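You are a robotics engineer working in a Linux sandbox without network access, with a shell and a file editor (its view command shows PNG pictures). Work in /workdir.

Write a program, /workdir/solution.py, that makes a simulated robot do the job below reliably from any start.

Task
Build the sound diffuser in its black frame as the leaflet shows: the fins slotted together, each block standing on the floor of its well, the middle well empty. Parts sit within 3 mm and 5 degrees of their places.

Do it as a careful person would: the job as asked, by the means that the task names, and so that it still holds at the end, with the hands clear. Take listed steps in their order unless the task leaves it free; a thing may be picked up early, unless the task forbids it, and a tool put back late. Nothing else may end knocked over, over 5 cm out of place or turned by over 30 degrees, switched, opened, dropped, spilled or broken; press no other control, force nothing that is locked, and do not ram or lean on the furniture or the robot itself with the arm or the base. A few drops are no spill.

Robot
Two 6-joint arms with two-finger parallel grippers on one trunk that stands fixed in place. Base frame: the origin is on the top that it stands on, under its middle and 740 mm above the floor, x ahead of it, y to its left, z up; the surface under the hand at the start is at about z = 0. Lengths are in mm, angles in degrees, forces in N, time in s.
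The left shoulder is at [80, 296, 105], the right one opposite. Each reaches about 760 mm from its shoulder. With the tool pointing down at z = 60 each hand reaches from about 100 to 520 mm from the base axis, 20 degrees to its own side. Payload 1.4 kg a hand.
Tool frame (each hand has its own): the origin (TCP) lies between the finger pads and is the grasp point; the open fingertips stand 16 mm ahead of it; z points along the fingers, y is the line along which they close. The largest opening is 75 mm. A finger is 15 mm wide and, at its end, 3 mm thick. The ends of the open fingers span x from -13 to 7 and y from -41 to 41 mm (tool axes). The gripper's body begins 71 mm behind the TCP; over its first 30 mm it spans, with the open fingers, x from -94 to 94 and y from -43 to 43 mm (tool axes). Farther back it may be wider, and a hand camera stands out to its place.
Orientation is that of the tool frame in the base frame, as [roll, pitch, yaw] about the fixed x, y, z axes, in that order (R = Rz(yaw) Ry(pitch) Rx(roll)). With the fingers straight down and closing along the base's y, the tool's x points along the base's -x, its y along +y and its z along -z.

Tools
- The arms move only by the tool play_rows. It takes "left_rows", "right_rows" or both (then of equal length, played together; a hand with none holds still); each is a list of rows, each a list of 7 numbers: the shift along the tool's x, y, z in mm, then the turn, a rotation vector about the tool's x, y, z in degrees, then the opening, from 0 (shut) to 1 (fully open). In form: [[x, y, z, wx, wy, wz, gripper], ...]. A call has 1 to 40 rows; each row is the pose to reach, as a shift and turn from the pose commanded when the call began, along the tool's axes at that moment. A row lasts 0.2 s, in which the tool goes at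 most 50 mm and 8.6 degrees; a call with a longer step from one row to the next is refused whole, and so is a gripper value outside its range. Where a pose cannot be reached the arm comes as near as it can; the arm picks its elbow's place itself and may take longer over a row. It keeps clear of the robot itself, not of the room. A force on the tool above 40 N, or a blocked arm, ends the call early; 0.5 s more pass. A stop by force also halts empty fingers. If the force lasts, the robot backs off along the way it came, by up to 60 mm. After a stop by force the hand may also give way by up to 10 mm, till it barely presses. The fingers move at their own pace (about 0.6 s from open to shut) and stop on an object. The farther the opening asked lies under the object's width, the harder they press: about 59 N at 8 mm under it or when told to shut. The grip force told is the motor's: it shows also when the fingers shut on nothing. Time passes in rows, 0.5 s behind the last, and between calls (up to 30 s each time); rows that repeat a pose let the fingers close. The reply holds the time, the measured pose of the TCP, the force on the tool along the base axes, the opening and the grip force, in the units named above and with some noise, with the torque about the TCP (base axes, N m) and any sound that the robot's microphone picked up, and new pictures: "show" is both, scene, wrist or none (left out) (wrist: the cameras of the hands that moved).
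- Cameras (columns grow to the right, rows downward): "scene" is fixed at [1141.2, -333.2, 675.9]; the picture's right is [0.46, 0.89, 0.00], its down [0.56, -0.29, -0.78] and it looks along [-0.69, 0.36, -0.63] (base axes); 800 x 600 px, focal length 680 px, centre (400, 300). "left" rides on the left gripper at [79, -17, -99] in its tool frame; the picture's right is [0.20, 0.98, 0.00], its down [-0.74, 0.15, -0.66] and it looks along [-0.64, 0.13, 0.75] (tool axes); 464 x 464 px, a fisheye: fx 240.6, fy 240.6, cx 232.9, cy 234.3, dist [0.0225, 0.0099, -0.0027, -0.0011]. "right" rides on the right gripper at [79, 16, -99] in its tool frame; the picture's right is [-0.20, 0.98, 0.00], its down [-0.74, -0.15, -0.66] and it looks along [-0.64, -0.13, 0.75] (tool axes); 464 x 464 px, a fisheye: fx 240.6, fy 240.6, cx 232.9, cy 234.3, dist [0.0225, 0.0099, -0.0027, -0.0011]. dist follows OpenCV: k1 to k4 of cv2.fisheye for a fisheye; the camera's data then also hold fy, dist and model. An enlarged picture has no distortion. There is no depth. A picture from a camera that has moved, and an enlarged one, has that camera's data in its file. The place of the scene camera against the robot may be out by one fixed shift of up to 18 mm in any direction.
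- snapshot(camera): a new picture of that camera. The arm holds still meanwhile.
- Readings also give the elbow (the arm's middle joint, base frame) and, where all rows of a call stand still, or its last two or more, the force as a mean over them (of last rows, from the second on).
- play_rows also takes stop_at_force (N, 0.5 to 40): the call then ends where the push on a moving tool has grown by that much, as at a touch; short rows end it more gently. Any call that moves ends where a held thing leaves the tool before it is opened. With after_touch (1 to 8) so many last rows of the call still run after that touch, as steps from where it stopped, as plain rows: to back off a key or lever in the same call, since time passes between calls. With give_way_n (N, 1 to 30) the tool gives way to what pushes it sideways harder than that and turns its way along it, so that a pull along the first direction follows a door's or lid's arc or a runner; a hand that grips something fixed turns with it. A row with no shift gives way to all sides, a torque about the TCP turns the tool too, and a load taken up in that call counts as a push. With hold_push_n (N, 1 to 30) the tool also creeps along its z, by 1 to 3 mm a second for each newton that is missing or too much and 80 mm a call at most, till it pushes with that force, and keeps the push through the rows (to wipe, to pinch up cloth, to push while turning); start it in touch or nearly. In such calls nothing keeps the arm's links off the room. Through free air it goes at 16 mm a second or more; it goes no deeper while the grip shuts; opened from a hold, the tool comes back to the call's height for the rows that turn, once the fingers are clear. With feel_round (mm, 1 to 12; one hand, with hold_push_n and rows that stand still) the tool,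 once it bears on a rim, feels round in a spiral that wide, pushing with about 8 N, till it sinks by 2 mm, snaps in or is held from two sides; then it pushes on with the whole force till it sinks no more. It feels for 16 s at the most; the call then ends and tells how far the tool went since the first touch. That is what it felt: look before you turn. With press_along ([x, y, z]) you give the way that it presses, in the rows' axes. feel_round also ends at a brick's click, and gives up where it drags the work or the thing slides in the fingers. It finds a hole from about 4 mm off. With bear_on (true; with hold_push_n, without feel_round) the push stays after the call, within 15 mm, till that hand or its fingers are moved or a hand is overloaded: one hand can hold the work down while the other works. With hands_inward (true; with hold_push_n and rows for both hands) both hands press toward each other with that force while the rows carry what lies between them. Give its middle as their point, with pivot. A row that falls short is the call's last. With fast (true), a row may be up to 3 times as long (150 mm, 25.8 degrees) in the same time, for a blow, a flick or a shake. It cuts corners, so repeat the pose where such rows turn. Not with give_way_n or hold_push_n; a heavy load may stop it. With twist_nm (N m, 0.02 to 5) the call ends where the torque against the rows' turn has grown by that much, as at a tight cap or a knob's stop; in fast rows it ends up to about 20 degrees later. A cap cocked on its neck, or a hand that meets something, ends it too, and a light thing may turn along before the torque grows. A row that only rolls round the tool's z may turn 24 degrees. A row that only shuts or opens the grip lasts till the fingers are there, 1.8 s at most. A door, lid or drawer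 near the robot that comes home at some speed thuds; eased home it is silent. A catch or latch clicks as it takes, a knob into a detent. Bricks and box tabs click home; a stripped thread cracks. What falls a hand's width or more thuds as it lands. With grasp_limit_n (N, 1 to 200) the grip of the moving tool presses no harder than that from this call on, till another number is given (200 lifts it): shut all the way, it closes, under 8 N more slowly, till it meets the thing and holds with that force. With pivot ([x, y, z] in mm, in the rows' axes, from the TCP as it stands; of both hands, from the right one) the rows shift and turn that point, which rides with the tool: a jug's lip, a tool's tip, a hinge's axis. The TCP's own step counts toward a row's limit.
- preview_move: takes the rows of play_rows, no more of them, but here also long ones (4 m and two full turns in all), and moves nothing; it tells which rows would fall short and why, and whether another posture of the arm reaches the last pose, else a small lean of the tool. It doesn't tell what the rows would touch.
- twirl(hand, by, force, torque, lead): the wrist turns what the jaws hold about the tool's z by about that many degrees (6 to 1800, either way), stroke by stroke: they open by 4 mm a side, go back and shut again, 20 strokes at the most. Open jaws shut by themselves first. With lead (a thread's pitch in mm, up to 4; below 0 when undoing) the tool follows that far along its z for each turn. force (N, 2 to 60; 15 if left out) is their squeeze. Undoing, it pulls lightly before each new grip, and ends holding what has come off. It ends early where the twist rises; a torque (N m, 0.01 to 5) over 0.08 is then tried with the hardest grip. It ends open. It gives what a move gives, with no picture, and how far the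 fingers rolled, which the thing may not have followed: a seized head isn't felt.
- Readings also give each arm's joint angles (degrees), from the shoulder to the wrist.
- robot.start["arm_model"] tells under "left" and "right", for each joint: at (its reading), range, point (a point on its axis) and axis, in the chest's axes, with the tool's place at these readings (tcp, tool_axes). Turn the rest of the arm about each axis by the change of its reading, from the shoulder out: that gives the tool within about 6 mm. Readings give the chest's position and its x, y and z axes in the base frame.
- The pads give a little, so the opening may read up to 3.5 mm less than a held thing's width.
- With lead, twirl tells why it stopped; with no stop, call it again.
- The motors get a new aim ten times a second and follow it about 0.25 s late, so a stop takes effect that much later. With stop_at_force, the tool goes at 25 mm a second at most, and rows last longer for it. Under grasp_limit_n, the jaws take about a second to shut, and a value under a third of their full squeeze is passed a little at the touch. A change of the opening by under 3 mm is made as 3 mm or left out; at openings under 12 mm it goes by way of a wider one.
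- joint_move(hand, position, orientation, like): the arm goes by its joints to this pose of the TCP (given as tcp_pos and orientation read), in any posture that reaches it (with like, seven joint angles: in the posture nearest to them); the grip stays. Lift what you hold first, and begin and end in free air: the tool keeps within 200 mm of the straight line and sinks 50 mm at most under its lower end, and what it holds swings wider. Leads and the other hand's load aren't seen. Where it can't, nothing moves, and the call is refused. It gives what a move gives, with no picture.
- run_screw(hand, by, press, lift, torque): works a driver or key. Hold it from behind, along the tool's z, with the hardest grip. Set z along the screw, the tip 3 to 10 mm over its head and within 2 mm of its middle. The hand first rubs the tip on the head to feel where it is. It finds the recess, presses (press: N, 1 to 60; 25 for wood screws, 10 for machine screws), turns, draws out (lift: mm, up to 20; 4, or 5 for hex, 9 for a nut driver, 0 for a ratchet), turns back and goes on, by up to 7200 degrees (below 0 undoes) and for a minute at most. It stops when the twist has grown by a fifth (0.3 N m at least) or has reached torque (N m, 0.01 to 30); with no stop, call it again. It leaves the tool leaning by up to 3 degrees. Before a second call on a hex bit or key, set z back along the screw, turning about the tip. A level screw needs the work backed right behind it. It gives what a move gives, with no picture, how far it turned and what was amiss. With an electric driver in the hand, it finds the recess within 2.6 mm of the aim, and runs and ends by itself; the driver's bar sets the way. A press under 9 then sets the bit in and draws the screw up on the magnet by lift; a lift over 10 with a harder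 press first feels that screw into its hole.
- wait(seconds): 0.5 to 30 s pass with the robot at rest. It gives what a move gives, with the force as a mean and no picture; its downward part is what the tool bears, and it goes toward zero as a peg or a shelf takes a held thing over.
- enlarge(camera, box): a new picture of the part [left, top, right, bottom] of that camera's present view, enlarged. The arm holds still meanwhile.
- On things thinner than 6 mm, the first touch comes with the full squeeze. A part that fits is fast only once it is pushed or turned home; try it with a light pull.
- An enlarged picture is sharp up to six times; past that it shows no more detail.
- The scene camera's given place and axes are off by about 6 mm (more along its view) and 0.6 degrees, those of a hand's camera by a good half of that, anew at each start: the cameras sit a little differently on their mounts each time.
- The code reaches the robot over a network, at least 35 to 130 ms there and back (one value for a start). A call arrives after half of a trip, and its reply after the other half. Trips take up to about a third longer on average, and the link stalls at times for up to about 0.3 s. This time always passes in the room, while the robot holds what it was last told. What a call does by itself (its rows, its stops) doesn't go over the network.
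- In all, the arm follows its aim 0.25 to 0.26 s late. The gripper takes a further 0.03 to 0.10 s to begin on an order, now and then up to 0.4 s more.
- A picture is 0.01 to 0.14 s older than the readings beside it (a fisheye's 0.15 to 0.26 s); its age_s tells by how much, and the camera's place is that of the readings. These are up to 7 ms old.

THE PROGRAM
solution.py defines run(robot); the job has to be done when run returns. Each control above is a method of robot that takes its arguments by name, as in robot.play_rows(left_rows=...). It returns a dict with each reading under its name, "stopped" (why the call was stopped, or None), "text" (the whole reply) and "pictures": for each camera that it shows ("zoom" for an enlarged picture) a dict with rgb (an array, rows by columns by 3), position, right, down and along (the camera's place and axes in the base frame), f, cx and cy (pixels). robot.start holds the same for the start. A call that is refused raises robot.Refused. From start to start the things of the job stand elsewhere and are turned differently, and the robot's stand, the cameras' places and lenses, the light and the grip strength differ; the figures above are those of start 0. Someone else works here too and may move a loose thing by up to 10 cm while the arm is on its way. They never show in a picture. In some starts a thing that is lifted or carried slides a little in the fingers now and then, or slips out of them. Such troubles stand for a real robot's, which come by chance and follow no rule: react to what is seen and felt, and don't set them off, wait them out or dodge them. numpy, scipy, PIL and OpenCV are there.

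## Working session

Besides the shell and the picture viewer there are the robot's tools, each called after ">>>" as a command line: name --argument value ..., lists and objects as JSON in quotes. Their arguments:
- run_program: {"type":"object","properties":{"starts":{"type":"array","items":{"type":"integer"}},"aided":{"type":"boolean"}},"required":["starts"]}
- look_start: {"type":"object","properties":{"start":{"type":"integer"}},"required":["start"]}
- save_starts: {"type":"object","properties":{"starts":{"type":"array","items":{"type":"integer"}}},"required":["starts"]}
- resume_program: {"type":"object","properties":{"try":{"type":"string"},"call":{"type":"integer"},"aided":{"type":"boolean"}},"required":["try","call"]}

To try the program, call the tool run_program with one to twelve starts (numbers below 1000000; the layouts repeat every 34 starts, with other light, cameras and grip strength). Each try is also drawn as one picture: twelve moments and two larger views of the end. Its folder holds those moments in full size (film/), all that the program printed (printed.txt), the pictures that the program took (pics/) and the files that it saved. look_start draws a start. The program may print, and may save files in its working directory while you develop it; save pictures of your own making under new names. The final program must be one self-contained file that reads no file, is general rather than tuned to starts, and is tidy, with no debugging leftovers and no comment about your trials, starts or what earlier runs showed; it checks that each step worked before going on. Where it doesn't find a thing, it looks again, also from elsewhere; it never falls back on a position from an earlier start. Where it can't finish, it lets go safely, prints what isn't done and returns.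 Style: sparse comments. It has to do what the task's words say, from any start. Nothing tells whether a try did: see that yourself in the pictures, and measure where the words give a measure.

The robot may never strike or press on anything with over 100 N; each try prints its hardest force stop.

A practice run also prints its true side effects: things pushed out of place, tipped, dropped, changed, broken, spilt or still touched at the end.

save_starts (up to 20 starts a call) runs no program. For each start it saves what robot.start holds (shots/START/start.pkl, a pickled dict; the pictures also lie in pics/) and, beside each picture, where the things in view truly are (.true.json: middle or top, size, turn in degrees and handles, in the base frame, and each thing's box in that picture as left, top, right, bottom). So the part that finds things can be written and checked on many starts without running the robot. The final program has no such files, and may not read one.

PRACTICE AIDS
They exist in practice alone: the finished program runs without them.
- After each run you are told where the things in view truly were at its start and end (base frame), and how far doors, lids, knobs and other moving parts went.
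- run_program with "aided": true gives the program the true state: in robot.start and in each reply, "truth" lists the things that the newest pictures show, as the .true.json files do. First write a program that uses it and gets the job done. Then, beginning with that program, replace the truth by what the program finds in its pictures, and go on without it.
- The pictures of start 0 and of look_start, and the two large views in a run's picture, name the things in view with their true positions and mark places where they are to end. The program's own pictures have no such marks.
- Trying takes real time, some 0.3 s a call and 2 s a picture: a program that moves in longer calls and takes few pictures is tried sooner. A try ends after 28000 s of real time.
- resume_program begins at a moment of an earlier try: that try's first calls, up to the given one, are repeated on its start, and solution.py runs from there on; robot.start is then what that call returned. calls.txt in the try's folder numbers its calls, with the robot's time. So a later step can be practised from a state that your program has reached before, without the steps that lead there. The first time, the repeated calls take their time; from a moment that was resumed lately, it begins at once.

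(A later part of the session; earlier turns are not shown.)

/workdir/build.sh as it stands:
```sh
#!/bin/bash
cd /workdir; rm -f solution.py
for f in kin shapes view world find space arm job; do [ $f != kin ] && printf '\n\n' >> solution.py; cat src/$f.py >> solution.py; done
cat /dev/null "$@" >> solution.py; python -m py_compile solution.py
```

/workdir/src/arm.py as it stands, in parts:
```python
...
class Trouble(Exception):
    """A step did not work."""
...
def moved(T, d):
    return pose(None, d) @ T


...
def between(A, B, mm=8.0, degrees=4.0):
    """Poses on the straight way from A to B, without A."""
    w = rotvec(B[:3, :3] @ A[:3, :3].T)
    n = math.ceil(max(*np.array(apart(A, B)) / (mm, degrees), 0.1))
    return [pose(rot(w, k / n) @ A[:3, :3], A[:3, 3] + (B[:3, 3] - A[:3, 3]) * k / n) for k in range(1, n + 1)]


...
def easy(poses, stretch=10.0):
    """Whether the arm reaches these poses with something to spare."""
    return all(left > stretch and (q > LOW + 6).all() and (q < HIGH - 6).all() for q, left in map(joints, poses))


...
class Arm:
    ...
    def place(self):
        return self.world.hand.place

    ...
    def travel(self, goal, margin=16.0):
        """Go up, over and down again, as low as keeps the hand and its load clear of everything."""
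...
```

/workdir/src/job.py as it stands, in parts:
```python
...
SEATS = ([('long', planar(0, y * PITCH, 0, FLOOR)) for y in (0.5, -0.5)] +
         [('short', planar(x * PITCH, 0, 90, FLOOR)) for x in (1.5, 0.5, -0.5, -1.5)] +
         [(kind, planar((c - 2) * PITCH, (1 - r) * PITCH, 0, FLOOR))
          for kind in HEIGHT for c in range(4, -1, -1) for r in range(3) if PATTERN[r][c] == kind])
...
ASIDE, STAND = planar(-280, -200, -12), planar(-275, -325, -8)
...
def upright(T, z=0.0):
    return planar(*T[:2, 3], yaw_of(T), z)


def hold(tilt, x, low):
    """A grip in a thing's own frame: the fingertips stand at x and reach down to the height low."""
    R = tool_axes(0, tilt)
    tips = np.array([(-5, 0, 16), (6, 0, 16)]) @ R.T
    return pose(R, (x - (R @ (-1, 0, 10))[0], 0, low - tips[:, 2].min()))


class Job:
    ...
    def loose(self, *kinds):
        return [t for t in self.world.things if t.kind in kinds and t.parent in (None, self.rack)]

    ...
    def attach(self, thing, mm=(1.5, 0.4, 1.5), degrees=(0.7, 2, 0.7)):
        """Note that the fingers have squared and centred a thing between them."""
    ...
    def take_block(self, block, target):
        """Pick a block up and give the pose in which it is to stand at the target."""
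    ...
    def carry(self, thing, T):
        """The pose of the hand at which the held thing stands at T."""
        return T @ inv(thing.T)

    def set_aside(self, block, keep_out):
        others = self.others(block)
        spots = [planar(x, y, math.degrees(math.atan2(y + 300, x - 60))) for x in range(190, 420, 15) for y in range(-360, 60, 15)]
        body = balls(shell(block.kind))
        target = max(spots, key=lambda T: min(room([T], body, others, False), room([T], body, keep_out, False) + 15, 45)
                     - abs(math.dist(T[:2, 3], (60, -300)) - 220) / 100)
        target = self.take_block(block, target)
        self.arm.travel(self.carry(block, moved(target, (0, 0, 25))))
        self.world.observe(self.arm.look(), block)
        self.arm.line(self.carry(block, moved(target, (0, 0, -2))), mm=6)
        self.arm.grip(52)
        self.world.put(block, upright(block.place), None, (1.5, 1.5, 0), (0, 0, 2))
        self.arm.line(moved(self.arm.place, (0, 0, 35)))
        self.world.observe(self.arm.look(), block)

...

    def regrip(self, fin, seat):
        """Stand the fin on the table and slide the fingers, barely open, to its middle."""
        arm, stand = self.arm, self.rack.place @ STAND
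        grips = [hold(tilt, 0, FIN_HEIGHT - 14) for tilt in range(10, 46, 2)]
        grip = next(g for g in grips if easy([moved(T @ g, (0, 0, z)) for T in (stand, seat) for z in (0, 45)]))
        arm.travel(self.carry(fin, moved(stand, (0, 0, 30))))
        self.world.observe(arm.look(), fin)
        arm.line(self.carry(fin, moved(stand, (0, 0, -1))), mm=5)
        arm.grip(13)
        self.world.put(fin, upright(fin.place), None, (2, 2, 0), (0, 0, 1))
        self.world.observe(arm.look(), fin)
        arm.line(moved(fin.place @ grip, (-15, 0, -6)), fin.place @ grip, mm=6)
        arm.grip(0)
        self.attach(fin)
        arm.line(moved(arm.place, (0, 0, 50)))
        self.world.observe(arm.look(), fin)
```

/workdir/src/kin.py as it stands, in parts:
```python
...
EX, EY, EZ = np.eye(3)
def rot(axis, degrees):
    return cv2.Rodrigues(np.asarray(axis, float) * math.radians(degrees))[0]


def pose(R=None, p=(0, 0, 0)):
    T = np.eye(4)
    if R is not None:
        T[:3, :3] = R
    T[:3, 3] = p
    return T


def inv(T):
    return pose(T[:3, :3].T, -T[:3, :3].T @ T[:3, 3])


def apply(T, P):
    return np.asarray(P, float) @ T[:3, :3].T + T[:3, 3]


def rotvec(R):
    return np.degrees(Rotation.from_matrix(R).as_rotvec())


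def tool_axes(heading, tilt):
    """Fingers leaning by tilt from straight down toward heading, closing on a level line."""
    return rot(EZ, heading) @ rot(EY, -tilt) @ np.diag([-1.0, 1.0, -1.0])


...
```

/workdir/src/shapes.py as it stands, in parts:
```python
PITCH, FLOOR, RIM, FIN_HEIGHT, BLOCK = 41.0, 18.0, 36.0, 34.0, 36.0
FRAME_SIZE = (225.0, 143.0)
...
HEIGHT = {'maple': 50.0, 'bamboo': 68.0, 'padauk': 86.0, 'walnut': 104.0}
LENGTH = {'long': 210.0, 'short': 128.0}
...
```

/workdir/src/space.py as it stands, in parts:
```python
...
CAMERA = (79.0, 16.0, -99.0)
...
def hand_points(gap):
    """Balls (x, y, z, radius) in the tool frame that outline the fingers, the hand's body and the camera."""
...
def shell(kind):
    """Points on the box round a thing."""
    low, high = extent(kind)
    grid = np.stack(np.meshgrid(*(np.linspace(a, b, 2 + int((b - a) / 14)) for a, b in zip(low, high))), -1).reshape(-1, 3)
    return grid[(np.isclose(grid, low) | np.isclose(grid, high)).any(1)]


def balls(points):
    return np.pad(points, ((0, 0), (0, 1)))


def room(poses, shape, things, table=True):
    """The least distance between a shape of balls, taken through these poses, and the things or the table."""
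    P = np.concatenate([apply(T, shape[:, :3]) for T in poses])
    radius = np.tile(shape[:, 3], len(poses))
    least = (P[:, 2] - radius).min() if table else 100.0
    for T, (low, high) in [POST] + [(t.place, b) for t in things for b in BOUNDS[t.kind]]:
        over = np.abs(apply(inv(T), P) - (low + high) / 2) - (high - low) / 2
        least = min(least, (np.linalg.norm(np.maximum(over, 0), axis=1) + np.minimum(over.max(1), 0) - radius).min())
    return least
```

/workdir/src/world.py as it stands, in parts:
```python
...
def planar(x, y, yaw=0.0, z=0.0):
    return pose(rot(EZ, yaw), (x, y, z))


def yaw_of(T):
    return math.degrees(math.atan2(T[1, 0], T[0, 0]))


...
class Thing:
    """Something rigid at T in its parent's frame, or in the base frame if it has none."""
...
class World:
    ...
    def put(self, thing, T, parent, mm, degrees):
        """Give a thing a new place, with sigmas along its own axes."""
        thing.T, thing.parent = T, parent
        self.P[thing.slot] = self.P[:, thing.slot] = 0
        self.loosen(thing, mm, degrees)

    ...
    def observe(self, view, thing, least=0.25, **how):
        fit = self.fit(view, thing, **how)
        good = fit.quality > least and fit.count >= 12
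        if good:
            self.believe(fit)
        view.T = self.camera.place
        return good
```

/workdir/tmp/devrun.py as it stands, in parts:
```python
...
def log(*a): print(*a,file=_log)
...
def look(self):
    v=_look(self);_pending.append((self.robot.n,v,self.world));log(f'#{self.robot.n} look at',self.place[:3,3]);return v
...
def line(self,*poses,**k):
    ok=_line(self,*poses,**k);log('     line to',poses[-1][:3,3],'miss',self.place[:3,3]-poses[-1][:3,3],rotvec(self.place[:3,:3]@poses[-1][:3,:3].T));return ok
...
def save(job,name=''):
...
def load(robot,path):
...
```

```bash
cd /workdir && d=$(ls -d runs/* | tail -1); echo $d; cut -c1-170 $d/log.txt; cat $d/calls.txt | tail -3
```

```text
runs/017_start0
#41 t71 play_rows 6  F [ 0.8 -1.7 -0.8] gap 3.0 59.0 
   REL near [ 1.55  0.31 37.41] far [ 1.32  0.52 47.19] roll -0.07
#42 look at [ 476.15 -191.67   97.04]
     fit frame q0.54 n496 [-0.01 -0.51  0.77] [-0.22 -0.08 -0.46]
     fit long q0.67 n146 [0.03 0.04 0.01] [ 0.06 -0.06  0.04]
   REL near [ 1.26 -0.03 36.84] far [ 1.04  1.72 46.35] roll 0.13
#43 t73 play_rows 4  F [5.3 1.2 2.2] gap 3.0 59.2 
     line to [ 476.67 -192.35   82.71] miss [-1.44  0.16 -1.53] [0.05 0.38 0.29]
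   REL near [ 0.42 -0.65 21.63] far [ 0.2   0.4  31.21] roll -0.03
#44 look at [ 475.07 -191.98   81.54]
     fit frame q0.57 n519 [-0.26  0.99  0.32] [0.01 0.04 0.25]
     fit long q0.69 n147 [0.03 0.03 0.03] [ 0.02 -0.02 -0.01]
   REL near [ 0.77 -0.78 21.58] far [ 0.54 -0.84 31.44] roll -0.0
#45 t75 play_rows 4  F [3.2 0.7 4.6] gap 3.0 59.1 
     line to [ 476.41 -191.72   65.69] miss [-0.15 -0.37  0.65] [-0.07 -0.07 -0.54]
   REL near [2.14 0.49 6.02] far [ 1.82 -1.49 17.3 ] roll -0.07
#46 look at [ 475.83 -192.02   66.67]
     fit frame q0.56 n544 [-0.22  0.34 -0.78] [0.05 0.04 0.07]
     fit long q0.69 n145 [-0.   -0.02 -0.01] [-0.05 -0.01 -0.03]
   REL near [1.97 0.36 6.96] far [ 1.64 -1.94 18.47] roll -0.13
#47 t76 play_rows 3  F [4.3 0.5 0.8] gap 3.0 58.4 
     line to [ 471.4  -190.57   65.69] miss [ 3.37 -0.03  1.43] [ 0.04 -0.46 -0.22]
   REL near [0.78 1.13 6.18] far [ 0.4   0.29 18.8 ] roll 0.13
#48 look at [ 474.58 -190.63   67.04]
     fit frame q0.56 n545 [-0.02  1.01  0.37] [0.07 0.03 0.11]
     fit long q0.69 n144 [ 0.02 -0.05 -0.01] [-0.03 -0.02 -0.02]
   REL near [0.89 0.48 5.59] far [ 0.48 -1.09 18.5 ] roll 0.07
#49 t77 play_rows 2  F [-8.5 -3.1 -2.7] gap 3.0 58.8 
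     line to [ 474.17 -190.47   63.07] miss [ 0.93  0.75 -0.58] [-0.42 -0.54  0.23]
   REL near [-0.83  0.32  6.36] far [-0.85  1.18  8.6 ] roll -0.31
#50 look at [ 474.98 -189.78   62.54]
     fit frame q0.56 n546 [-0.65  0.39 -0.82] [0.08 0.16 0.13]
     fit long q0.69 n143 [-0.04 -0.   -0.02] [-0.    0.05 -0.02]
   REL near [-0.35  0.38  7.12] far [-0.37  0.35  9.41] roll -0.42
#51 t79 play_rows 5  F [3.2 0.8 4.6] gap 3.0 58.8 
     line to [ 475.56 -190.76   51.09] miss [ 0.18 -0.35  4.32] [-0.1  -0.29 -0.16]
   REL near [ 0.44 -0.04 -0.2 ] far [ 0.44 -0.64  0.9 ] roll -0.04
#52 look at [ 475.61 -191.12   55.17]
     fit frame q0.56 n559 [ 0.47 -0.71 -0.5 ] [ 0.04 -0.01 -0.16]
     fit long q0.69 n146 [-0.07  0.04  0.01] [ 0.07  0.06 -0.  ]
   REL near [-0.41  0.38  0.21] far [-0.41  0.06  0.91] roll -0.0
#53 t80 play_rows 1  F [0.4 1.3 0.3] gap 17.8 0.1 
#54 t82 play_rows 4  F [-7.  -1.1 -2. ] gap 17.8 0.1 
     line to [ 475.72 -191.1   101.34] miss [-0.19  0.08  0.7 ] [ 0.13 -0.31  0.19]
   REL near [-0.  0.  0.] far [ 0. -0.  0.] roll 0.0
#55 look at [ 475.34 -191.06  102.15]
     fit frame q0.58 n622 [-0.22 -0.15  0.05] [-0.11  0.05 -0.07]
     fit long q0.71 n142 [-0.18  0.2   0.31] [ 0.13 -0.11 -0.05]
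   REL near [-0.17  0.18  0.13] far [-0.17  0.    0.44] roll 0.13
=== saved 55 in
real 21.141836166381836 cpu 1.07042442
53 80.5 s play_rows
54 81.8 s play_rows
55 81.9 s snapshot
```

```bash
cd /workdir && python - <<'E'
p='/workdir/src/job.py';s=open(p).read()
a=s.index('    def set_aside(');b=s.index('    def regrip(')
s=s[:a]+'''    def fin_ways(self, fin):
        """The first hold on a fin in the rack, how far it is drawn out by that hold, and the grip that lifts it."""
        grip = hold(52, 17 - LENGTH[fin.kind] / 2, 13)
        pull = next(d for d in range(0, 150, 4) if easy([fin.place @ planar(-d, 0) @ grip], 8))
        if not pull:
            return fin.place @ grip, 0, grip
        corner = apply(fin.place, (8 - LENGTH[fin.kind] / 2, 0, FIN_HEIGHT - 7))
        for skew, tilt in itertools.product(range(0, 30, 3), range(66, 50, -1)):
            R = tool_axes(yaw_of(fin.place) + skew, tilt) @ rot(EZ, skew)
            T = pose(R, corner - 16 * R[:, 2])
            if apply(T, CAMERA)[2] > 23 and easy([T], 12):
                return T, pull, grip
        raise Trouble('a fin is out of reach')

    def work_space(self):
        """Balls that fill the room which the frame and the hand need till all fins are in."""
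        poses = []
        for fin in self.loose(*LENGTH):
            first, pull, grip = self.fin_ways(fin)
            poses += [moved(T, (-back, 0, 0)) for T in (first, fin.place @ grip) for back in np.arange(pull + 22, 0, -25)]
            poses += [self.rack.place @ STAND @ planar(x, 0) @ grip for x in (-10, 20, 50)]
        way = [self.frame.place] + between(self.frame.place, self.rack.place @ ASIDE, 25, 6)
        cloud = np.vstack([swept(poses, hand_points(24)), swept(way, balls(shell('frame')))])
        return cloud[cloud[:, 2] - cloud[:, 3] < HEIGHT['walnut'] + 15]

    def make_room(self):
        cloud = self.work_space()
        for block in self.loose(*HEIGHT):
            if room([np.eye(4)], cloud, [block], False) < 8:
                self.set_aside(block, cloud)

    def set_aside(self, block, cloud):
        others, body = self.others(block), balls(shell(block.kind))
        spots = [planar(x, y, math.degrees(math.atan2(y + 300, x - 60))) for x in range(190, 420, 15) for y in range(-360, 60, 15)]
        target = max(spots, key=lambda T: min(room([T], body, others, False), room([np.eye(4)], cloud, [Thing(block.kind, T)], False) + 20, 45)
                     - abs(math.dist(T[:2, 3], (60, -300)) - 220) / 100)
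        target = self.take_block(block, target)
        self.arm.travel(self.carry(block, moved(target, (0, 0, 25))))
        self.world.observe(self.arm.look(), block)
        self.arm.line(self.carry(block, moved(target, (0, 0, -2))), mm=6)
        self.arm.grip(52)
        self.world.put(block, upright(block.place), None, (1.5, 1.5, 0), (0, 0, 2))
        self.arm.line(moved(self.arm.place, (0, 0, 35)))
        self.world.observe(self.arm.look(), block)

    def move_frame(self):
        """The hand needs the frame's place to get at the rack, so the frame is drawn aside by its wall."""
        arm, frame, aside = self.arm, self.frame, self.rack.place @ ASIDE
        grips = [planar(0, 6 - FRAME_SIZE[1] / 2) @ hold(tilt, 0, FLOOR + 4) for tilt in range(10, 46, 5)]
        grip = next(g for g in grips if easy([moved(T @ g, (0, 0, z)) for T in (frame.place, aside) for z in (0, 50)]))
        arm.opening = 32
        arm.travel(moved(frame.place @ grip, (0, 0, 45)))
        self.world.observe(arm.look(), frame, doubt=((2, 2, 0), (0, 0, 1)))
        arm.line(moved(frame.place @ grip, (0, 0, 22)), frame.place @ grip, mm=8)
        if not 7 < arm.grip(0) < 15:
            raise Trouble("the fingers missed the frame's wall")
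        held = inv(arm.place) @ frame.place
        arm.line(moved(aside, (-4, -9, 0)) @ inv(held), mm=8, learn=0)
        self.world.put(frame, upright(arm.place @ held), None, (4, 4, 0), (0, 0, 4))
        arm.grip(28)
        arm.line(moved(arm.place, (0, 0, 60)))
        self.world.observe(arm.look(), frame)

    def take_fin(self, fin):
        arm, world = self.arm, self.world
        first, pull, grip = self.fin_ways(fin)
        arm.opening = 24
        arm.travel(moved(first, (-22, 0, 22)))
        view = arm.look()
        world.observe(view, self.rack)
        world.observe(view, fin, doubt=((1, 0, 0), 0))
        first, pull, grip = self.fin_ways(fin)
        arm.line(moved(first, (-12, 0, 4)), first, mm=5, learn=0)
        if pull:
            arm.grip(0, grasp_limit_n=8)
            start = arm.place
            arm.line(moved(start, -(pull + 7) * fin.place[:3, 0]), mm=6, learn=0)
            world.put(fin, fin.T @ planar(apply(inv(start), arm.place[:3, 3]) @ start[:3, :3].T @ fin.place[:3, 0], 0),
                      self.rack, (2, 0.5, 2), (1, 2, 0.5))
            arm.grip(24, grasp_limit_n=200)
            arm.line(moved(fin.place @ grip, (-14, 0, 8)), mm=6, learn=0)
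            view = arm.look()
            world.observe(view, self.rack, alone=True)
            world.observe(view, fin)
            arm.line(upright(fin.place, apply(fin.place, (-LENGTH[fin.kind] / 2, 0, 0))[2]) @ grip, mm=5, learn=0)
        if not 1.5 < arm.grip(0) < 6:
            raise Trouble('the fingers missed a fin')
        self.attach(fin)
        arm.line(moved(arm.place, (-20, 0, 50)), learn=0)

'''+s[b:]+'''
    def off_seat(self, thing, seat):
        """The pose of a thing as seen from its seat."""
        return inv(self.frame.place @ seat) @ thing.place

    def watch(self, thing):
        """Look at the frame and at a thing that is on its way into it."""
        view = self.arm.look()
        self.world.observe(view, self.frame, doubt=((0.5, 0.5, 0), (0, 0, 0.3)))
        return self.world.observe(view, thing, doubt=((0.3, 0.3, 0.3), (0.3, 0.4, 0.3)))

    def seat_fin(self, fin, seat):
        """Dip the near end into its groove, draw it against the groove's back, level the fin and push it down."""
        arm, half = self.arm, LENGTH[fin.kind] / 2
        lean = 3.0
        drop = half * math.sin(math.radians(lean))
        clear = (RIM - FLOOR if fin.kind == 'long' else FIN_HEIGHT) + drop

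        def at(x, z, pitch):
            return self.carry(fin, self.frame.place @ seat @ pose(rot(EY, -pitch), (x, 0, z)))

        arm.travel(at(2, clear + 18, lean), 10)
        for _ in range(4):
            self.watch(fin)
            arm.line(at(2, clear + 4, lean), at(2, RIM - FLOOR - drop - 2, lean), mm=4, learn=0)
            self.watch(fin)
            arm.line(at(-3, RIM - FLOOR - drop - 2, lean), at(-2, 8, 0), at(0, -5, 0), mm=2.5, learn=0)
            self.watch(fin)
            if max(apply(self.off_seat(fin, seat), [(-half, 0, 0), (half, 0, 0)])[:, 2]) < 2:
                break
            arm.line(moved(arm.place, (0, 0, 20)), at(2, clear + 18, lean), mm=8)
        else:
            raise Trouble('a fin does not go in')
        arm.grip(16)
        self.world.put(fin, seat, self.frame, (0.3, 0.2, 0.3), (0.5, 0.2, 0.1))
        arm.line(moved(arm.place, (0, 0, 40)))
'''
open(p,'w').write(s)
p='/workdir/src/space.py';s=open(p).read()
s=s.replace('''def room(poses, shape, things, table=True):
    """The least distance between a shape of balls, taken through these poses, and the things or the table."""
    P = np.concatenate([apply(T, shape[:, :3]) for T in poses])
    radius = np.tile(shape[:, 3], len(poses))
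''','''def swept(poses, shape):
    return np.vstack([np.column_stack([apply(T, shape[:, :3]), shape[:, 3]]) for T in poses] or [shape[:0]])


def room(poses, shape, things, table=True):
    """The least distance between a shape of balls, taken through these poses, and the things or the table."""
    cloud = swept(poses, shape)
    P, radius = cloud[:, :3], cloud[:, 3]
''')
open(p,'w').write(s)
E
cat >> tmp/devrun.py <<'E'
_watch=Job.watch
def rel(job,fin):
    if not _J: return
    D=job.off_seat(fin,_J[-1])
    if fin.kind in LENGTH:
        h=LENGTH[fin.kind]/2;log('   REL near',apply(D,(-h,0,0))+(h,0,0),'far',apply(D,(h,0,0))-(h,0,0),'roll',rotvec(D[:3,:3])[0].round(2))
    else:
        w=rotvec(D[:3,:3]@rot(EZ,-90*round(yaw_of(D)/90)));log('   REL',D[:3,3],w)
def watch(self,thing):
    rel(self,thing);r=_watch(self,thing);rel(self,thing);return r
Job.watch=watch
E
cat > tmp/exp7.py <<'E'
def main(robot):
    job=load(robot,'017_start0/state055.pkl');arm=job.arm;w=job.world
    for kind,seat in SEATS[1:6]:
        _J.append(seat)
        fin=min(job.loose(kind),key=lambda f:f.place[1,3])
        job.take_fin(fin);job.regrip(fin,job.frame.place@seat);save(job,'regripped')
        job.seat_fin(fin,seat);save(job,'in')
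E
./build.sh tmp/devrun.py tmp/exp7.py; cat > tmp/last.sh <<'E'
#!/bin/bash
# last.sh [n] : log of the n-th last run
d=$(ls -d /workdir/runs/* | tail -${1:-1} | head -1); echo $d; cut -c1-150 $d/log.txt
E
chmod +x tmp/last.sh
```

```text
(no output)
```

>>> resume_program --try "017_start0" --call 55

```text
start 0: the program ran to its end; ended at 325 s after 157 calls; force stops 0; side effects: df short4 is still touched; picture: runs/018_start0/film.png
truly, at the start (base frame, mm): diffuser frame middle [489.0, -79.0, 18.0], turned 5.0 degrees; long fin middle [760.0, 37.0, 22.0], turned 0.0 degrees; long fin middle [760.0, 75.0, 22.0], turned 0.0 degrees; short fin middle [760.0, -115.0, 22.0], turned 0.0 degrees; short fin middle [760.0, -77.0, 22.0], turned 0.0 degrees; short fin middle [760.0, -39.0, 22.0], turned 0.0 degrees; short fin middle [760.0, -1.0, 22.0], turned 0.0 degrees; maple diffuser block middle [335.0, -172.0, 25.0], turned 7.0 degrees; maple diffuser block middle [269.0, -200.0, 25.0], turned 3.0 degrees; maple diffuser block middle [157.0, -147.0, 25.0], turned -20.0 degrees; maple diffuser block middle [313.0, -112.0, 25.0], turned 12.0 degrees; bamboo diffuser block middle [251.0, -53.0, 34.0], turned 0.0 degrees; bamboo diffuser block middle [193.0, -33.0, 34.0], turned -8.0 degrees; bamboo diffuser block middle [120.0, -29.0, 34.0], turned 9.0 degrees; padauk diffuser block middle [405.0, 77.0, 43.0], turned -14.0 degrees; padauk diffuser block middle [258.0, 27.0, 43.0], turned -8.0 degrees
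truly, at the end (base frame, mm): diffuser frame middle [482.0, -204.0, 18.0], turned -11.0 degrees; long fin middle [477.0, -224.0, 35.0], turned -10.0 degrees; long fin middle [485.0, -184.0, 35.0], turned -11.0 degrees; short fin middle [542.0, -215.0, 35.0], turned 79.0 degrees; short fin middle [501.0, -208.0, 35.0], turned 79.0 degrees; short fin middle [461.0, -200.0, 35.0], turned 79.0 degrees; short fin middle [421.0, -191.0, 86.0], turned 79.0 degrees; maple diffuser block middle [335.0, -172.0, 25.0], turned 7.0 degrees; maple diffuser block middle [269.0, -200.0, 25.0], turned 3.0 degrees; maple diffuser block middle [157.0, -147.0, 25.0], turned -20.0 degrees; maple diffuser block middle [313.0, -112.0, 25.0], turned 12.0 degrees; bamboo diffuser block middle [251.0, -53.0, 34.0], turned 0.0 degrees; bamboo diffuser block middle [193.0, -33.0, 34.0], turned -8.0 degrees; bamboo diffuser block middle [120.0, -29.0, 34.0], turned 9.0 degrees; padauk diffuser block middle [396.0, 81.0, 43.0], turned -4.0 degrees; padauk diffuser block middle [258.0, 27.0, 43.0], turned -8.0 degrees
Traceback (most recent call last):
  File "solution.py", line 1218, in run
    try: main(robot)
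         ~~~~^^^^^^^
  File "solution.py", line 1238, in main
    job.seat_fin(fin,seat);save(job,'in')
    ~~~~~~~~~~~~^^^^^^^^^^
  File "solution.py", line 1149, in seat_fin
    raise Trouble('a fin does not go in')
<run_path>.Trouble: a fin does not go in
```

```bash
cd /workdir && tmp/last.sh | grep -v "fit \(frame\|rack\)" | grep -v "look at" | cut -c1-125
```

```text
/workdir/runs/018_start0
#56 t85 play_rows 11  F [-9.3 -8.7 -1.2] gap 24.1 0.0 
     fit long q0.46 n32 [-0.11 -0.04 -0.02] [-0.   -0.01  0.  ]
#58 t87 play_rows 8  F [-9.1 -6.2  0.4] gap 24.1 0.1 
     line to [648.35  26.57  40.24] miss [-2.36  4.11  1.34] [ 0.27 -0.17  0.47]
#59 t89 play_rows 1 [('grasp_limit_n', 8)] F [8.  6.6 2.2] gap 3.0 7.6 
#60 t91 play_rows 8  F [ 7.4  4.6 -0.4] gap 3.3 10.0 
     line to [601.49  27.94  41.69] miss [ 2.   -2.12 -2.92] [ 0.1  -0.14 -0.2 ]
#61 t92 play_rows 1 [('grasp_limit_n', 200)] F [ 1.9  1.4 -2.3] gap 24.4 0.1 
#62 t93 play_rows 2  F [-10.2  -7.8  -0.4] gap 24.4 0.0 
     line to [603.61  27.21  40.58] miss [-1.39  3.52  1.9 ] [ 0.11 -0.28  0.34]
     fit long q0.20 n32 [ 0.01 -0.24  1.39] [-0.09  0.65 -0.06]
#64 t95 play_rows 4  F [-8.7 -7.5 -1.1] gap 24.4 0.0 
     line to [617.61  27.21  32.58] miss [-0.78  0.72  1.28] [ 0.02 -0.33 -0.01]
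#65 t96 play_rows 1  F [-2.5 -1.4  0.1] gap 3.0 59.8 
#66 t98 play_rows 5  F [-2.9 -4.1 -3. ] gap 3.0 59.0 
     line to [597.21  27.82  83.46] miss [ 0.4  -3.04 -8.31] [-0.6   1.11 -0.44]
#67 t102 play_rows 21  F [-0.5 -0.2  2.7] gap 3.0 59.0 
     fit long q0.48 n29 [ 0.34 -0.02  0.81] [-0.05  0.49 -0.19]
#69 t104 play_rows 6  F [-1.2  0.8  2.8] gap 3.0 58.3 
     line to [ 380.01 -336.76   25.84] miss [1.85 0.55 2.41] [-0.27 -0.12  0.24]
#70 t105 play_rows 1  F [0.7 0.6 1.5] gap 12.9 0.1 
     fit long q0.45 n29 [1.49 0.32 0.9 ] [-0.   -0.02 -0.  ]
#72 t109 play_rows 17  F [-5.   1.2 -0.6] gap 12.9 0.1 
     line to [ 475.11 -350.5    36.8 ] miss [-0.69 -0.28 -0.18] [ 0.19  0.02 -0.16]
#73 t110 play_rows 1  F [-5.2  0.7 -0.7] gap 3.0 59.4 
#74 t112 play_rows 5  F [-1.  -0.5 -3.7] gap 3.0 59.0 
     line to [ 474.49 -350.93   86.55] miss [-1.06  0.34 -2.27] [0.   0.01 0.  ]
     fit long q0.65 n150 [ 2.   -0.19  0.08] [0.5  0.29 0.4 ]
=== saved 75 regripped
#76 t114 play_rows 5  F [4.6 0.2 0.7] gap 3.0 58.9 
   REL near [ 0.83  0.16 33.85] far [ 0.57  0.72 44.25] roll 0.13
     fit long q0.70 n150 [0.08 0.06 0.13] [ 0.1  -0.13  0.02]
   REL near [ 0.3   0.74 33.28] far [ 0.03  1.79 43.81] roll 0.51
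#78 t116 play_rows 8  F [ 1.6 -0.7  3.4] gap 3.0 58.8 
     line to [ 468.28 -231.57   64.5 ] miss [0.15 0.1  1.27] [-0.1   0.09 -0.04]
   REL near [2.22 0.11 6.39] far [ 1.95 -0.01 17.14] roll -0.11
     fit long q0.71 n149 [-0.01 -0.03 -0.  ] [-0.04  0.   -0.03]
   REL near [2.1 0.3 6.9] far [ 1.82 -0.22 17.85] roll -0.01
#80 t119 play_rows 11  F [2.7 1.4 6.2] gap 3.0 58.7 
     line to [ 468.08 -231.54   49.34] miss [-0.49  0.82  5.96] [-0.24 -0.54  0.21]
   REL near [-0.27  0.25 -0.04] far [-0.28  1.04  2.08] roll -0.12
     fit long q0.67 n151 [-0.04  0.03  0.  ] [ 0.04  0.07 -0.11]
   REL near [-0.36  0.08  0.42] far [-0.37  0.16  2.38] roll -0.17
#82 t121 play_rows 6  F [-0.2 -1.  -2.9] gap 3.0 59.4 
     line to [ 468.08 -231.4    95.49] miss [-0.72 -2.36 -0.72] [-0.25  0.17  0.13]
   REL near [ 1.83 -2.89 35.49] far [ 1.56 -2.34 46.05] roll -0.27
     fit long q0.70 n150 [0.02 0.01 0.01] [-0.01 -0.05  0.03]
   REL near [ 1.41 -2.11 33.92] far [ 1.15 -1.61 44.36] roll -0.18
#84 t123 play_rows 8  F [ 2.7 -0.6  4.5] gap 3.0 59.2 
     line to [ 468.03 -231.59   64.51] miss [0.08 0.1  0.03] [-0.01 -0.1  -0.05]
   REL near [2.28 0.2  4.87] far [ 1.97  0.02 16.23] roll 0.01
     fit long q0.71 n149 [-0.01 -0.07 -0.01] [-0.11 -0.   -0.02]
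   REL near [2.36 0.23 6.07] far [ 2.04 -0.25 17.65] roll -0.05
#86 t126 play_rows 11  F [2.4 0.7 5.3] gap 3.0 58.8 
     line to [ 467.93 -231.35   49.35] miss [-0.28 -0.26  5.41] [-0.82 -0.11  0.05]
   REL near [-0.05 -0.9  -0.05] far [-0.05 -0.7   0.94] roll -0.78
     fit long q0.68 n148 [0.01 0.04 0.01] [ 0.05 -0.03 -0.05]
   REL near [-0.43 -0.38  0.36] far [-0.44 -0.01  1.44] roll -0.74
#88 t128 play_rows 1  F [-0.6 -0.7  1.5] gap 15.9 0.1 
#89 t129 play_rows 4  F [-0.7  1.  -2.9] gap 15.9 0.1 
     line to [ 466.23 -230.83   90.34] miss [-0.92  0.38 -0.89] [0.14 0.3  0.33]
=== saved 89 in
#90 t132 play_rows 14  F [-2.3 -1.7  0.8] gap 24.1 0.0 
     fit short q0.50 n34 [-0.16  0.1  -0.11] [ 0.02 -0.    0.01]
#92 t135 play_rows 7  F [-7.8 -2.8 -0.1] gap 24.1 0.0 
     line to [ 700.03 -126.92   32.58] miss [-0.8   2.81  2.4 ] [-0.04 -0.36  0.15]
#93 t136 play_rows 1  F [-7.3 -2.7 -0.5] gap 3.0 59.5 
#94 t137 play_rows 5  F [8.3 2.8 0.3] gap 3.0 58.9 
     line to [ 679.81 -126.58   85.59] miss [ 0.53 -3.63 -5.58] [ 0.05  0.35 -0.  ]
#95 t141 play_rows 15  F [6.2 0.7 0.9] gap 3.0 59.3 
     fit short q0.35 n31 [ 0.06  0.02 -0.09] [-0.29  0.18 -0.07]
#97 t143 play_rows 7  F [-1.7  0.9  3.6] gap 3.0 58.8 
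     line to [ 420.85 -343.75   29.54] miss [1.54 0.08 0.95] [-0.3  -0.34  0.13]
#98 t144 play_rows 1  F [-0.4  1.3  2.8] gap 12.9 0.0 
     fit short q0.49 n28 [-0.02 -0.27 -0.43] [-0.02  0.02 -0.09]
#100 t147 play_rows 10  F [-6.7 -0.3 -1.4] gap 12.9 0.1 
     line to [ 471.73 -351.66   36.94] miss [-0.05 -0.67 -0.66] [-0.24  0.14 -0.2 ]
#101 t148 play_rows 1  F [-3.8 -0.3  0.1] gap 3.0 58.9 
#102 t149 play_rows 5  F [ 1.6  0.4 -3.4] gap 3.0 58.6 
     line to [ 471.78 -352.02   86.47] miss [-0.28  0.1  -0.24] [0.04 0.26 0.08]
     fit short q0.63 n72 [0.16 0.   0.37] [0.06 0.34 0.12]
=== saved 103 regripped
#104 t154 play_rows 18  F [4.2 0.2 2.4] gap 3.0 58.8 
   REL near [ 1.8  -0.21 53.29] far [ 1.65 -0.47 59.62] roll -0.2
     fit short q0.42 n59 [-0.22 -0.45  0.24] [0.06 0.01 0.  ]
   REL near [-0.7  -0.51 53.05] far [-0.86 -2.05 59.28] roll -0.28
#106 t157 play_rows 12  F [ 2.2 -1.3  3.1] gap 3.0 58.8 
     line to [ 535.84 -229.46   66.12] miss [ 0.19 -1.24  5.3 ] [-0.09 -0.63 -0.23]
   REL near [ 0.93 -0.63 14.57] far [ 0.75 -1.07 21.34] roll -0.64
     fit short q0.44 n64 [ 0.03  0.01 -0.03] [-0.17  0.09 -0.01]
   REL near [ 0.02  0.28 14.2 ] far [-0.14  0.25 20.54] roll -0.68
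#108 t160 play_rows 12  F [1.3 0.3 4.3] gap 3.0 59.4 
     line to [ 535.68 -229.49   48.81] miss [ 0.56 -1.12  5.2 ] [ 0.22 -0.29 -0.13]
   REL near [-0.82 -0.79 -0.08] far [-0.82 -1.09  0.54] roll -0.25
     fit short q0.52 n52 [-0.02  0.32  0.08] [0.01 0.01 0.09]
   REL near [-1.04  0.27  0.62] far [-1.04  0.48  0.84] roll -0.26
#110 t162 play_rows 1  F [0.9 0.5 0.8] gap 15.9 0.1 
#111 t163 play_rows 4  F [-12.6  -0.6  -4.2] gap 15.9 0.1 
     line to [ 536.29 -230.31   95.48] miss [-0.05 -0.29  0.21] [-0.12  0.04 -0.05]
=== saved 111 in
#112 t169 play_rows 24  F [-3.4 -2.2  1.3] gap 24.1 0.2 
     fit short q0.46 n35 [-0.09  0.11 -0.08] [ 0.01 -0.01  0.01]
#114 t171 play_rows 8  F [-4.3 -2.4 -0.1] gap 24.1 0.2 
     line to [686.5  -88.49  40.24] miss [-0.62  1.91  1.54] [ 0.08 -0.48  0.06]
#115 t173 play_rows 1 [('grasp_limit_n', 8)] F [-2.4 -0.7  1.2] gap 3.0 20.5 
#116 t174 play_rows 3  F [8.7 3.6 0.5] gap 3.0 20.9 
     line to [671.37 -87.7   42.19] miss [ 2.64 -1.92  1.14] [ 0.46 -0.86 -0.14]
#117 t175 play_rows 1 [('grasp_limit_n', 200)] F [ 1.2 -0.3 -1.3] gap 24.1 0.1 
#118 t176 play_rows 2  F [-10.4  -3.8  -0.4] gap 24.1 0.1 
     line to [674.4  -88.53  40.58] miss [-0.31  3.46  3.97] [ 0.26 -0.63  0.36]
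     fit short q0.54 n40 [-0.52 -0.24 -0.64] [0.06 0.48 0.22]
#120 t178 play_rows 4  F [-8.1 -3.6 -0.8] gap 24.1 0.1 
     line to [687.7  -89.19  32.48] miss [-0.65 -1.08  0.97] [ 0.08 -0.34  0.09]
#121 t178 play_rows 1  F [-7.4 -2.6 -0.1] gap 3.0 59.3 
#122 t180 play_rows 5  F [ 6.6  2.  -0.9] gap 3.0 58.9 
     line to [668.06 -89.55  83.94] miss [ 0.13 -4.18 -6.51] [-0.16  0.75 -0.22]
#123 t184 play_rows 16  F [0.3 1.5 3.4] gap 3.0 58.7 
     fit short q0.31 n24 [ 0.85 -0.03  1.88] [-0.13  0.74 -0.25]
#125 t186 play_rows 7  F [-0.5  0.7  3.4] gap 3.0 59.2 
     line to [ 419.79 -343.94   25.53] miss [1.98 0.15 1.43] [-0.14 -0.11  0.07]
#126 t187 play_rows 1  F [0.5 0.2 2. ] gap 12.9 0.1 
     fit short q0.47 n25 [ 0.63 -0.47 -0.16] [-0.03  0.03  0.07]
#128 t191 play_rows 14  F [-6.3  0.6 -1.4] gap 12.9 0.1 
     line to [ 474.32 -351.79   36.8 ] miss [-0.06 -1.28  0.21] [ 0.02  0.05 -0.34]
#129 t192 play_rows 1  F [-1.5 -0.6  1.7] gap 3.0 58.7 
#130 t193 play_rows 5  F [-2.1 -0.1 -2.7] gap 3.0 58.8 
     line to [ 474.47 -352.84   87.2 ] miss [-0.36  0.33 -1.15] [ 0.11  0.1  -0.02]
     fit short q0.61 n70 [ 1.41 -0.27  0.58] [0.04 0.04 0.  ]
=== saved 131 regripped
#132 t198 play_rows 18  F [-8.3 -2.7 -3.9] gap 3.0 59.2 
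   REL near [ 1.6  -0.12 52.7 ] far [ 1.46 -0.5  58.72] roll -0.22
     fit short q0.54 n65 [-0.13 -0.03  0.21] [0.06 0.06 0.05]
   REL near [ 1.45  0.65 52.84] far [ 1.3   0.61 58.98] roll -0.16
#134 t201 play_rows 12  F [ 0.2 -1.6  1.5] gap 3.0 59.2 
     line to [ 495.46 -219.77   66.83] miss [0.55 1.49 6.03] [ 0.22 -0.89  0.53]
   REL near [ 3.94 -1.36 14.95] far [ 3.71 -0.07 22.51] roll -0.82
     fit short q0.57 n64 [-0.05 -0.03  0.27] [ 0.09 -0.07  0.02]
   REL near [ 3.39 -0.23 15.33] far [ 3.15  1.33 22.87] roll -0.82
#136 t204 play_rows 13  F [3.1 0.2 6.2] gap 3.0 59.3 
     line to [ 495.51 -219.92   49.16] miss [ 0.76 -0.74  5.25] [ 0.01 -0.55 -0.21]
   REL near [-0.5  -1.01  0.12] far [-0.5  -1.49  0.4 ] roll -0.54
     fit short q0.66 n57 [-0.01  0.11  0.23] [ 0.06 -0.03  0.07]
   REL near [-0.43  0.18  0.81] far [-0.43  0.18  1.22] roll -0.45
#138 t206 play_rows 1  F [0.9 0.  0.4] gap 15.9 0.1 
#139 t207 play_rows 4  F [-7.1 -1.7 -3.7] gap 15.9 0.1 
     line to [ 496.12 -220.31   96.  ] miss [-0.44 -0.39 -0.46] [-0.08  0.02  0.04]
=== saved 139 in
#140 t213 play_rows 24  F [2.  0.6 1.6] gap 24.1 0.1 
     fit short q0.44 n34 [-0.09  0.01 -0.1 ] [ 0.   -0.01 -0.03]
#142 t215 play_rows 7  F [-8.2 -4.5 -0.4] gap 24.1 0.1 
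     line to [686.9  -50.83  40.24] miss [-1.35  3.15  2.87] [ 0.32 -0.41  0.23]
#143 t218 play_rows 1 [('grasp_limit_n', 8)] F [-4.3 -2.5  0.7] gap 3.3 9.5 
#144 t220 play_rows 6  F [ 7.9  3.5 -0.8] gap 3.3 9.4 
     line to [652.21 -48.67  42.32] miss [ 3.18 -2.31 -0.54] [ 0.29 -0.53 -0.49]
#145 t220 play_rows 1 [('grasp_limit_n', 200)] F [5.9 2.4 0.6] gap 24.4 0.0 
#146 t222 play_rows 2  F [-4.6 -1.3 -1. ] gap 24.4 0.0 
     line to [655.36 -50.47  40.58] miss [-0.35  4.46  5.77] [ 0.42 -0.8   0.22]
     fit short q0.46 n44 [ 0.52 -0.23 -0.39] [0.02 0.64 0.12]
#148 t223 play_rows 5  F [-12.5  -6.   -0.9] gap 24.4 0.0 
     line to [669.75 -50.9   32.91] miss [0.19 0.88 2.75] [ 0.12 -0.6   0.01]
#149 t224 play_rows 1  F [-8.6 -4.3 -0.2] gap 3.0 59.0 
#150 t226 play_rows 5  F [ 3.9  1.4 -0.1] gap 3.0 59.1 
     line to [649.68 -50.57  86.06] miss [ 0.76 -4.99 -7.67] [-0.26  0.85 -0.26]
#151 t230 play_rows 16  F [0.4 1.2 2.5] gap 3.0 59.2 
     fit short q0.33 n26 [0.88 0.01 2.01] [-0.44  0.46 -0.32]
#153 t232 play_rows 7  F [-0.8  0.9  3.5] gap 3.0 58.8 
     line to [ 419.04 -344.31   27.43] miss [1.41 0.04 1.78] [ 0.04 -0.58  0.25]
#154 t233 play_rows 1  F [0.1 1.8 2.4] gap 12.9 0.0 
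     fit short q0.45 n28 [ 0.74 -0.17  0.25] [-0.01  0.    0.03]
#156 t236 play_rows 14  F [-8.9  1.6 -1.8] gap 12.9 0.1 
     line to [ 472.95 -352.09   36.8 ] miss [ 0.35 -1.17  0.34] [ 0.07 -0.16 -0.34]
#157 t238 play_rows 1  F [-3.   0.7 -0.3] gap 3.0 59.2 
#158 t239 play_rows 5  F [-6.6  0.4 -3.6] gap 3.0 59.1 
     line to [ 473.58 -352.9    86.95] miss [-0.24  0.27  2.51] [ 0.04 -0.29  0.02]
     fit short q0.61 n70 [ 2.82 -0.42  1.07] [0.04 0.11 0.11]
=== saved 159 regripped
#160 t244 play_rows 18  F [-0.1 -0.4 -0.1] gap 3.0 59.2 
   REL near [ 0.65  2.95 50.46] far [ 0.5   2.78 56.74] roll 0.61
     fit short q0.47 n67 [-0.09  0.06  0.32] [ 0.35 -0.08 -0.09]
   REL near [-0.09  3.99 49.94] far [-0.28  3.54 56.85] roll 0.61
#162 t247 play_rows 12  F [5.5 1.9 9.3] gap 3.0 59.0 
     line to [ 455.25 -212.91   65.97] miss [-0.52 -1.63  8.15] [-0.46 -0.02 -0.02]
   REL near [ 0.08  0.14 17.9 ] far [-0.04  0.1  23.6 ] roll -0.11
     fit short q0.56 n65 [-0.09  0.    0.27] [ 0.09 -0.04  0.  ]
   REL near [-0.1   1.74 19.03] far [-0.22  2.03 24.72] roll -0.18
#164 t250 play_rows 13  F [3.8 1.6 7.1] gap 3.0 58.9 
     line to [ 455.45 -213.52   48.35] miss [ 0.53 -0.11  6.11] [ 0.09 -0.28 -0.13]
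   REL near [ 0.09 -0.56  0.96] far [ 0.09 -0.86  1.29] roll -0.26
     fit short q0.64 n57 [0.07 0.17 0.2 ] [ 0.09 -0.06  0.03]
   REL near [-0.88  0.52  1.5 ] far [-0.88  0.27  1.78] roll -0.31
#166 t252 play_rows 1  F [0.5 0.5 1.2] gap 15.9 0.0 
#167 t253 play_rows 4  F [-1.1 -1.  -2. ] gap 15.9 0.1 
     line to [ 456.09 -213.63   96.07] miss [-0.36 -0.46 -0.03] [-0.3  -0.18 -0.05]
=== saved 167 in
#168 t259 play_rows 25  F [-1.2 -0.6  2. ] gap 24.1 0.1 
     fit short q0.38 n34 [-0.05  0.06 -0.05] [-0.   -0.01 -0.  ]
#170 t261 play_rows 8  F [-12.2  -6.3  -0.7] gap 24.1 0.1 
     line to [687.56 -14.43  40.24] miss [-1.1   3.76  5.06] [ 0.08 -0.55  0.32]
#171 t263 play_rows 1 [('grasp_limit_n', 8)] F [-1.7 -0.7  1.1] gap 3.3 22.6 
#172 t266 play_rows 10  F [ 6.9  3.4 -0.6] gap 3.0 22.6 
     line to [633.17 -13.26  44.56] miss [ 8.11 -3.25  2.46] [ 0.82 -1.39 -1.08]
#173 t267 play_rows 1 [('grasp_limit_n', 200)] F [ 4.6  2.8 -0.7] gap 24.1 0.0 
#174 t268 play_rows 3  F [-0.9 -1.4 -0.5] gap 24.1 0.0 
     line to [640.91 -12.33  40.58] miss [ 1.53 -0.23  3.42] [ 0.15 -0.35 -0.15]
     fit short q0.53 n34 [0.36 0.07 0.03] [-0.14 -0.06 -0.36]
#176 t270 play_rows 4  F [-8.1 -4.7 -2.2] gap 24.1 0.2 
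     line to [655.2  -11.97  32.53] miss [-1.07  3.57  3.45] [ 0.41 -0.63  0.38]
#177 t271 play_rows 1  F [-7.4 -3.2  0.1] gap 3.0 59.0 
#178 t272 play_rows 5  F [ 2.9  1.9 -0.1] gap 3.0 58.7 
     line to [634.46 -11.23  86.33] miss [ 1.1  -4.93 -6.88] [-0.25  0.67 -0.37]
#179 t276 play_rows 17  F [-0.4  0.3  3.5] gap 3.0 58.6 
     fit short q0.35 n31 [0.4  0.02 0.29] [-0.28  0.51 -0.39]
#181 t279 play_rows 7  F [0.  1.1 2.4] gap 3.0 58.9 
     line to [ 419.05 -344.35   29.63] miss [2.01 0.17 1.4 ] [-0.16 -0.36  0.12]
#182 t280 play_rows 1  F [-0.4  1.3  2.8] gap 12.9 0.2 
     fit short q0.49 n29 [-0.08 -0.82 -0.37] [-0.03  0.02  0.02]
#184 t283 play_rows 14  F [-5.2  0.7 -0.6] gap 12.9 0.1 
     line to [ 474.76 -352.08   36.8 ] miss [ 0.24 -1.49  1.1 ] [ 0.02 -0.44 -0.32]
#185 t284 play_rows 1  F [-4.4  0.5  1.8] gap 3.0 58.4 
#186 t286 play_rows 5  F [-0.1  0.4 -2.1] gap 3.0 59.4 
     line to [ 475.21 -353.57   87.91] miss [ 0.16  0.7  -0.67] [ 0.09 -0.    0.  ]
     fit short q0.61 n72 [ 1.87 -0.41  0.58] [-0.05  0.12 -0.03]
=== saved 187 regripped
#188 t290 play_rows 18  F [5.4 0.5 1.6] gap 3.0 59.4 
   REL near [ 1.87  0.07 52.23] far [ 1.69 -0.09 59.03] roll -0.1
     fit short q0.51 n67 [-0.12 -0.03  0.29] [0.1  0.04 0.06]
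   REL near [ 0.5   1.21 51.76] far [ 0.33  0.98 58.44] roll 0.0
#190 t293 play_rows 12  F [3.  0.7 7.6] gap 3.0 59.4 
     line to [ 415.1  -204.2    67.44] miss [0.6  0.15 5.34] [ 0.12 -0.3   0.09]
   REL near [ 2.48 -0.83 14.46] far [ 2.28 -0.6  21.56] roll -0.26
     fit short q0.58 n65 [-0.06 -0.01  0.27] [ 0.07 -0.04  0.04]
   REL near [ 1.59  0.46 15.51] far [ 1.4   1.   22.44] roll -0.24
#192 t297 play_rows 13  F [ 1.7 -0.1 15.7] gap 3.0 58.7 
     line to [ 415.12 -204.26   49.79] miss [ 1.    0.71 21.7 ] [ 0.53 -1.11  0.08]
   REL near [ 1.37 -1.56 15.94] far [ 1.36 -1.38 17.58] roll -0.99
     fit short q0.62 n64 [-0.11 -0.05  0.21] [0.03 0.03 0.06]
   REL near [ 1.04  0.14 17.23] far [ 1.03  0.7  18.73] roll -0.97
#194 t299 play_rows 6  F [ 0.   0.5 -1.1] gap 3.0 58.6 
     line to [ 415.54 -204.61  109.67] miss [-0.24  0.95  0.85] [-0.03 -0.39  0.39]
   REL near [ 3.   -0.24 52.8 ] far [ 2.82  0.67 59.61] roll -0.38
     fit short q0.54 n66 [-0.09 -0.06  0.14] [0.03 0.04 0.02]
   REL near [ 1.79  0.33 51.43] far [ 1.61  1.46 58.12] roll -0.3
#196 t302 play_rows 12  F [0.4 0.3 7.1] gap 3.0 59.1 
     line to [ 415.36 -204.47   66.84] miss [0.29 0.52 5.9 ] [ 0.24 -0.3   0.04]
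   REL near [ 2.86 -0.38 14.9 ] far [ 2.65 -0.27 22.26] roll -0.24
     fit short q0.61 n63 [-0.02 -0.01  0.23] [ 0.07 -0.08  0.02]
   REL near [ 1.75  0.53 15.88] far [ 1.54  0.68 23.11] roll -0.35
#198 t306 play_rows 13  F [ 1.6 -0.3 16.6] gap 3.0 59.0 
     line to [ 415.53 -204.31   49.21] miss [ 0.91  0.54 22.33] [ 0.75 -1.31 -0.31]
   REL near [ 1.35 -1.18 16.29] far [ 1.33 -1.85 18.51] roll -1.13
     fit short q0.62 n64 [-0.05 -0.06  0.18] [ 0.01 -0.01  0.01]
   REL near [ 1.25  0.31 17.51] far [ 1.23 -0.2  19.66] roll -1.09
#200 t308 play_rows 6  F [-0.8  0.9 -3.4] gap 3.0 59.3 
     line to [ 415.67 -204.71  109.15] miss [-0.93  1.26  0.48] [-0.2  -0.3  -0.03]
   REL near [ 3.04  0.96 52.62] far [ 2.88  0.93 59.01] roll -0.34
     fit short q0.50 n65 [-0.03 -0.05  0.16] [ 0.   -0.   -0.01]
   REL near [ 1.56  1.75 51.17] far [ 1.4   1.83 57.45] roll -0.25
#202 t311 play_rows 12  F [0.1 0.6 1. ] gap 3.0 59.2 
     line to [ 415.64 -204.48   66.3 ] miss [ 0.28 -0.8   2.54] [-0.01 -0.11  0.15]
   REL near [ 1.37 -0.67 11.82] far [ 1.19 -0.32 18.55] roll -0.11
     fit short q0.60 n62 [ 0.  -0.   0.1] [ 0.04 -0.06 -0.01]
   REL near [-0.15  0.18 12.44] far [-0.32  0.45 19.11] roll -0.26
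#204 t314 play_rows 11  F [2.5 1.6 7.8] gap 3.0 58.8 
     line to [ 415.43 -204.3    48.78] miss [ 0.87 -0.61  6.71] [ 0.25 -0.37 -0.23]
   REL near [-0.22 -0.92  1.37] far [-0.22 -1.44  2.09] roll -0.31
     fit short q0.66 n57 [0.01 0.2  0.09] [ 0.05 -0.02  0.03]
   REL near [-0.85  0.62  1.59] far [-0.85  0.28  2.36] roll -0.24
#206 t316 play_rows 8  F [4.7 2.2 0.5] gap 3.0 59.2 
     line to [ 415.59 -204.43  108.82] miss [0.27 1.29 2.8 ] [-0.09 -0.28  0.1 ]
   REL near [ 3.38 -0.32 54.83] far [ 3.21 -0.05 61.45] roll -0.29
     fit short q0.52 n66 [-0.05 -0.14  0.06] [ 0.04  0.03 -0.  ]
   REL near [ 2.18  0.88 53.21] far [ 2.03  1.27 59.43] roll -0.11
#208 t319 play_rows 12  F [3.3 0.  7.9] gap 3.0 58.5 
     line to [ 415.55 -204.39   66.07] miss [ 0.   -0.1   5.56] [ 0.01 -0.09  0.3 ]
   REL near [ 2.01 -0.38 14.83] far [ 1.83  0.29 21.59] roll -0.08
     fit short q0.60 n63 [-0.01 -0.03  0.14] [ 0.01 -0.07  0.  ]
   REL near [ 0.81  0.59 16.74] far [ 0.65  1.25 23.17] roll -0.17
#210 t323 play_rows 13  F [ 1.9 -0.1  7.5] gap 3.0 58.6 
     line to [ 415.53 -204.34   48.51] miss [ 0.45 -0.62  6.94] [ 0.27 -0.35 -0.23]
   REL near [-0.3  -0.5   1.59] far [-0.31 -1.01  2.34] roll -0.29
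     fit short q0.65 n57 [0.03 0.17 0.06] [ 0.04 -0.    0.04]
   REL near [-0.93  0.66  1.84] far [-0.93  0.31  2.74] roll -0.28
#212 t325 play_rows 8  F [-1.3  0.3 -2. ] gap 3.0 58.8 
     line to [ 415.62 -204.33  108.57] miss [-0.03  0.8  -0.15] [-0.24 -0.26  0.06]
Traceback (most recent call last):
  File "solution.py", line 1218, in run
    try: main(robot)
         ~~~~^^^^^^^
  File "solution.py", line 1238, in main
    job.seat_fin(fin,seat);save(job,'in')
    ~~~~~~~~~~~~^^^^^^^^^^
  File "solution.py", line 1149, in seat_fin
    raise Trouble('a fin does not go in')
<run_path>.Trouble: a fin does not go in

real 358.88671374320984 cpu 7.076340697
```

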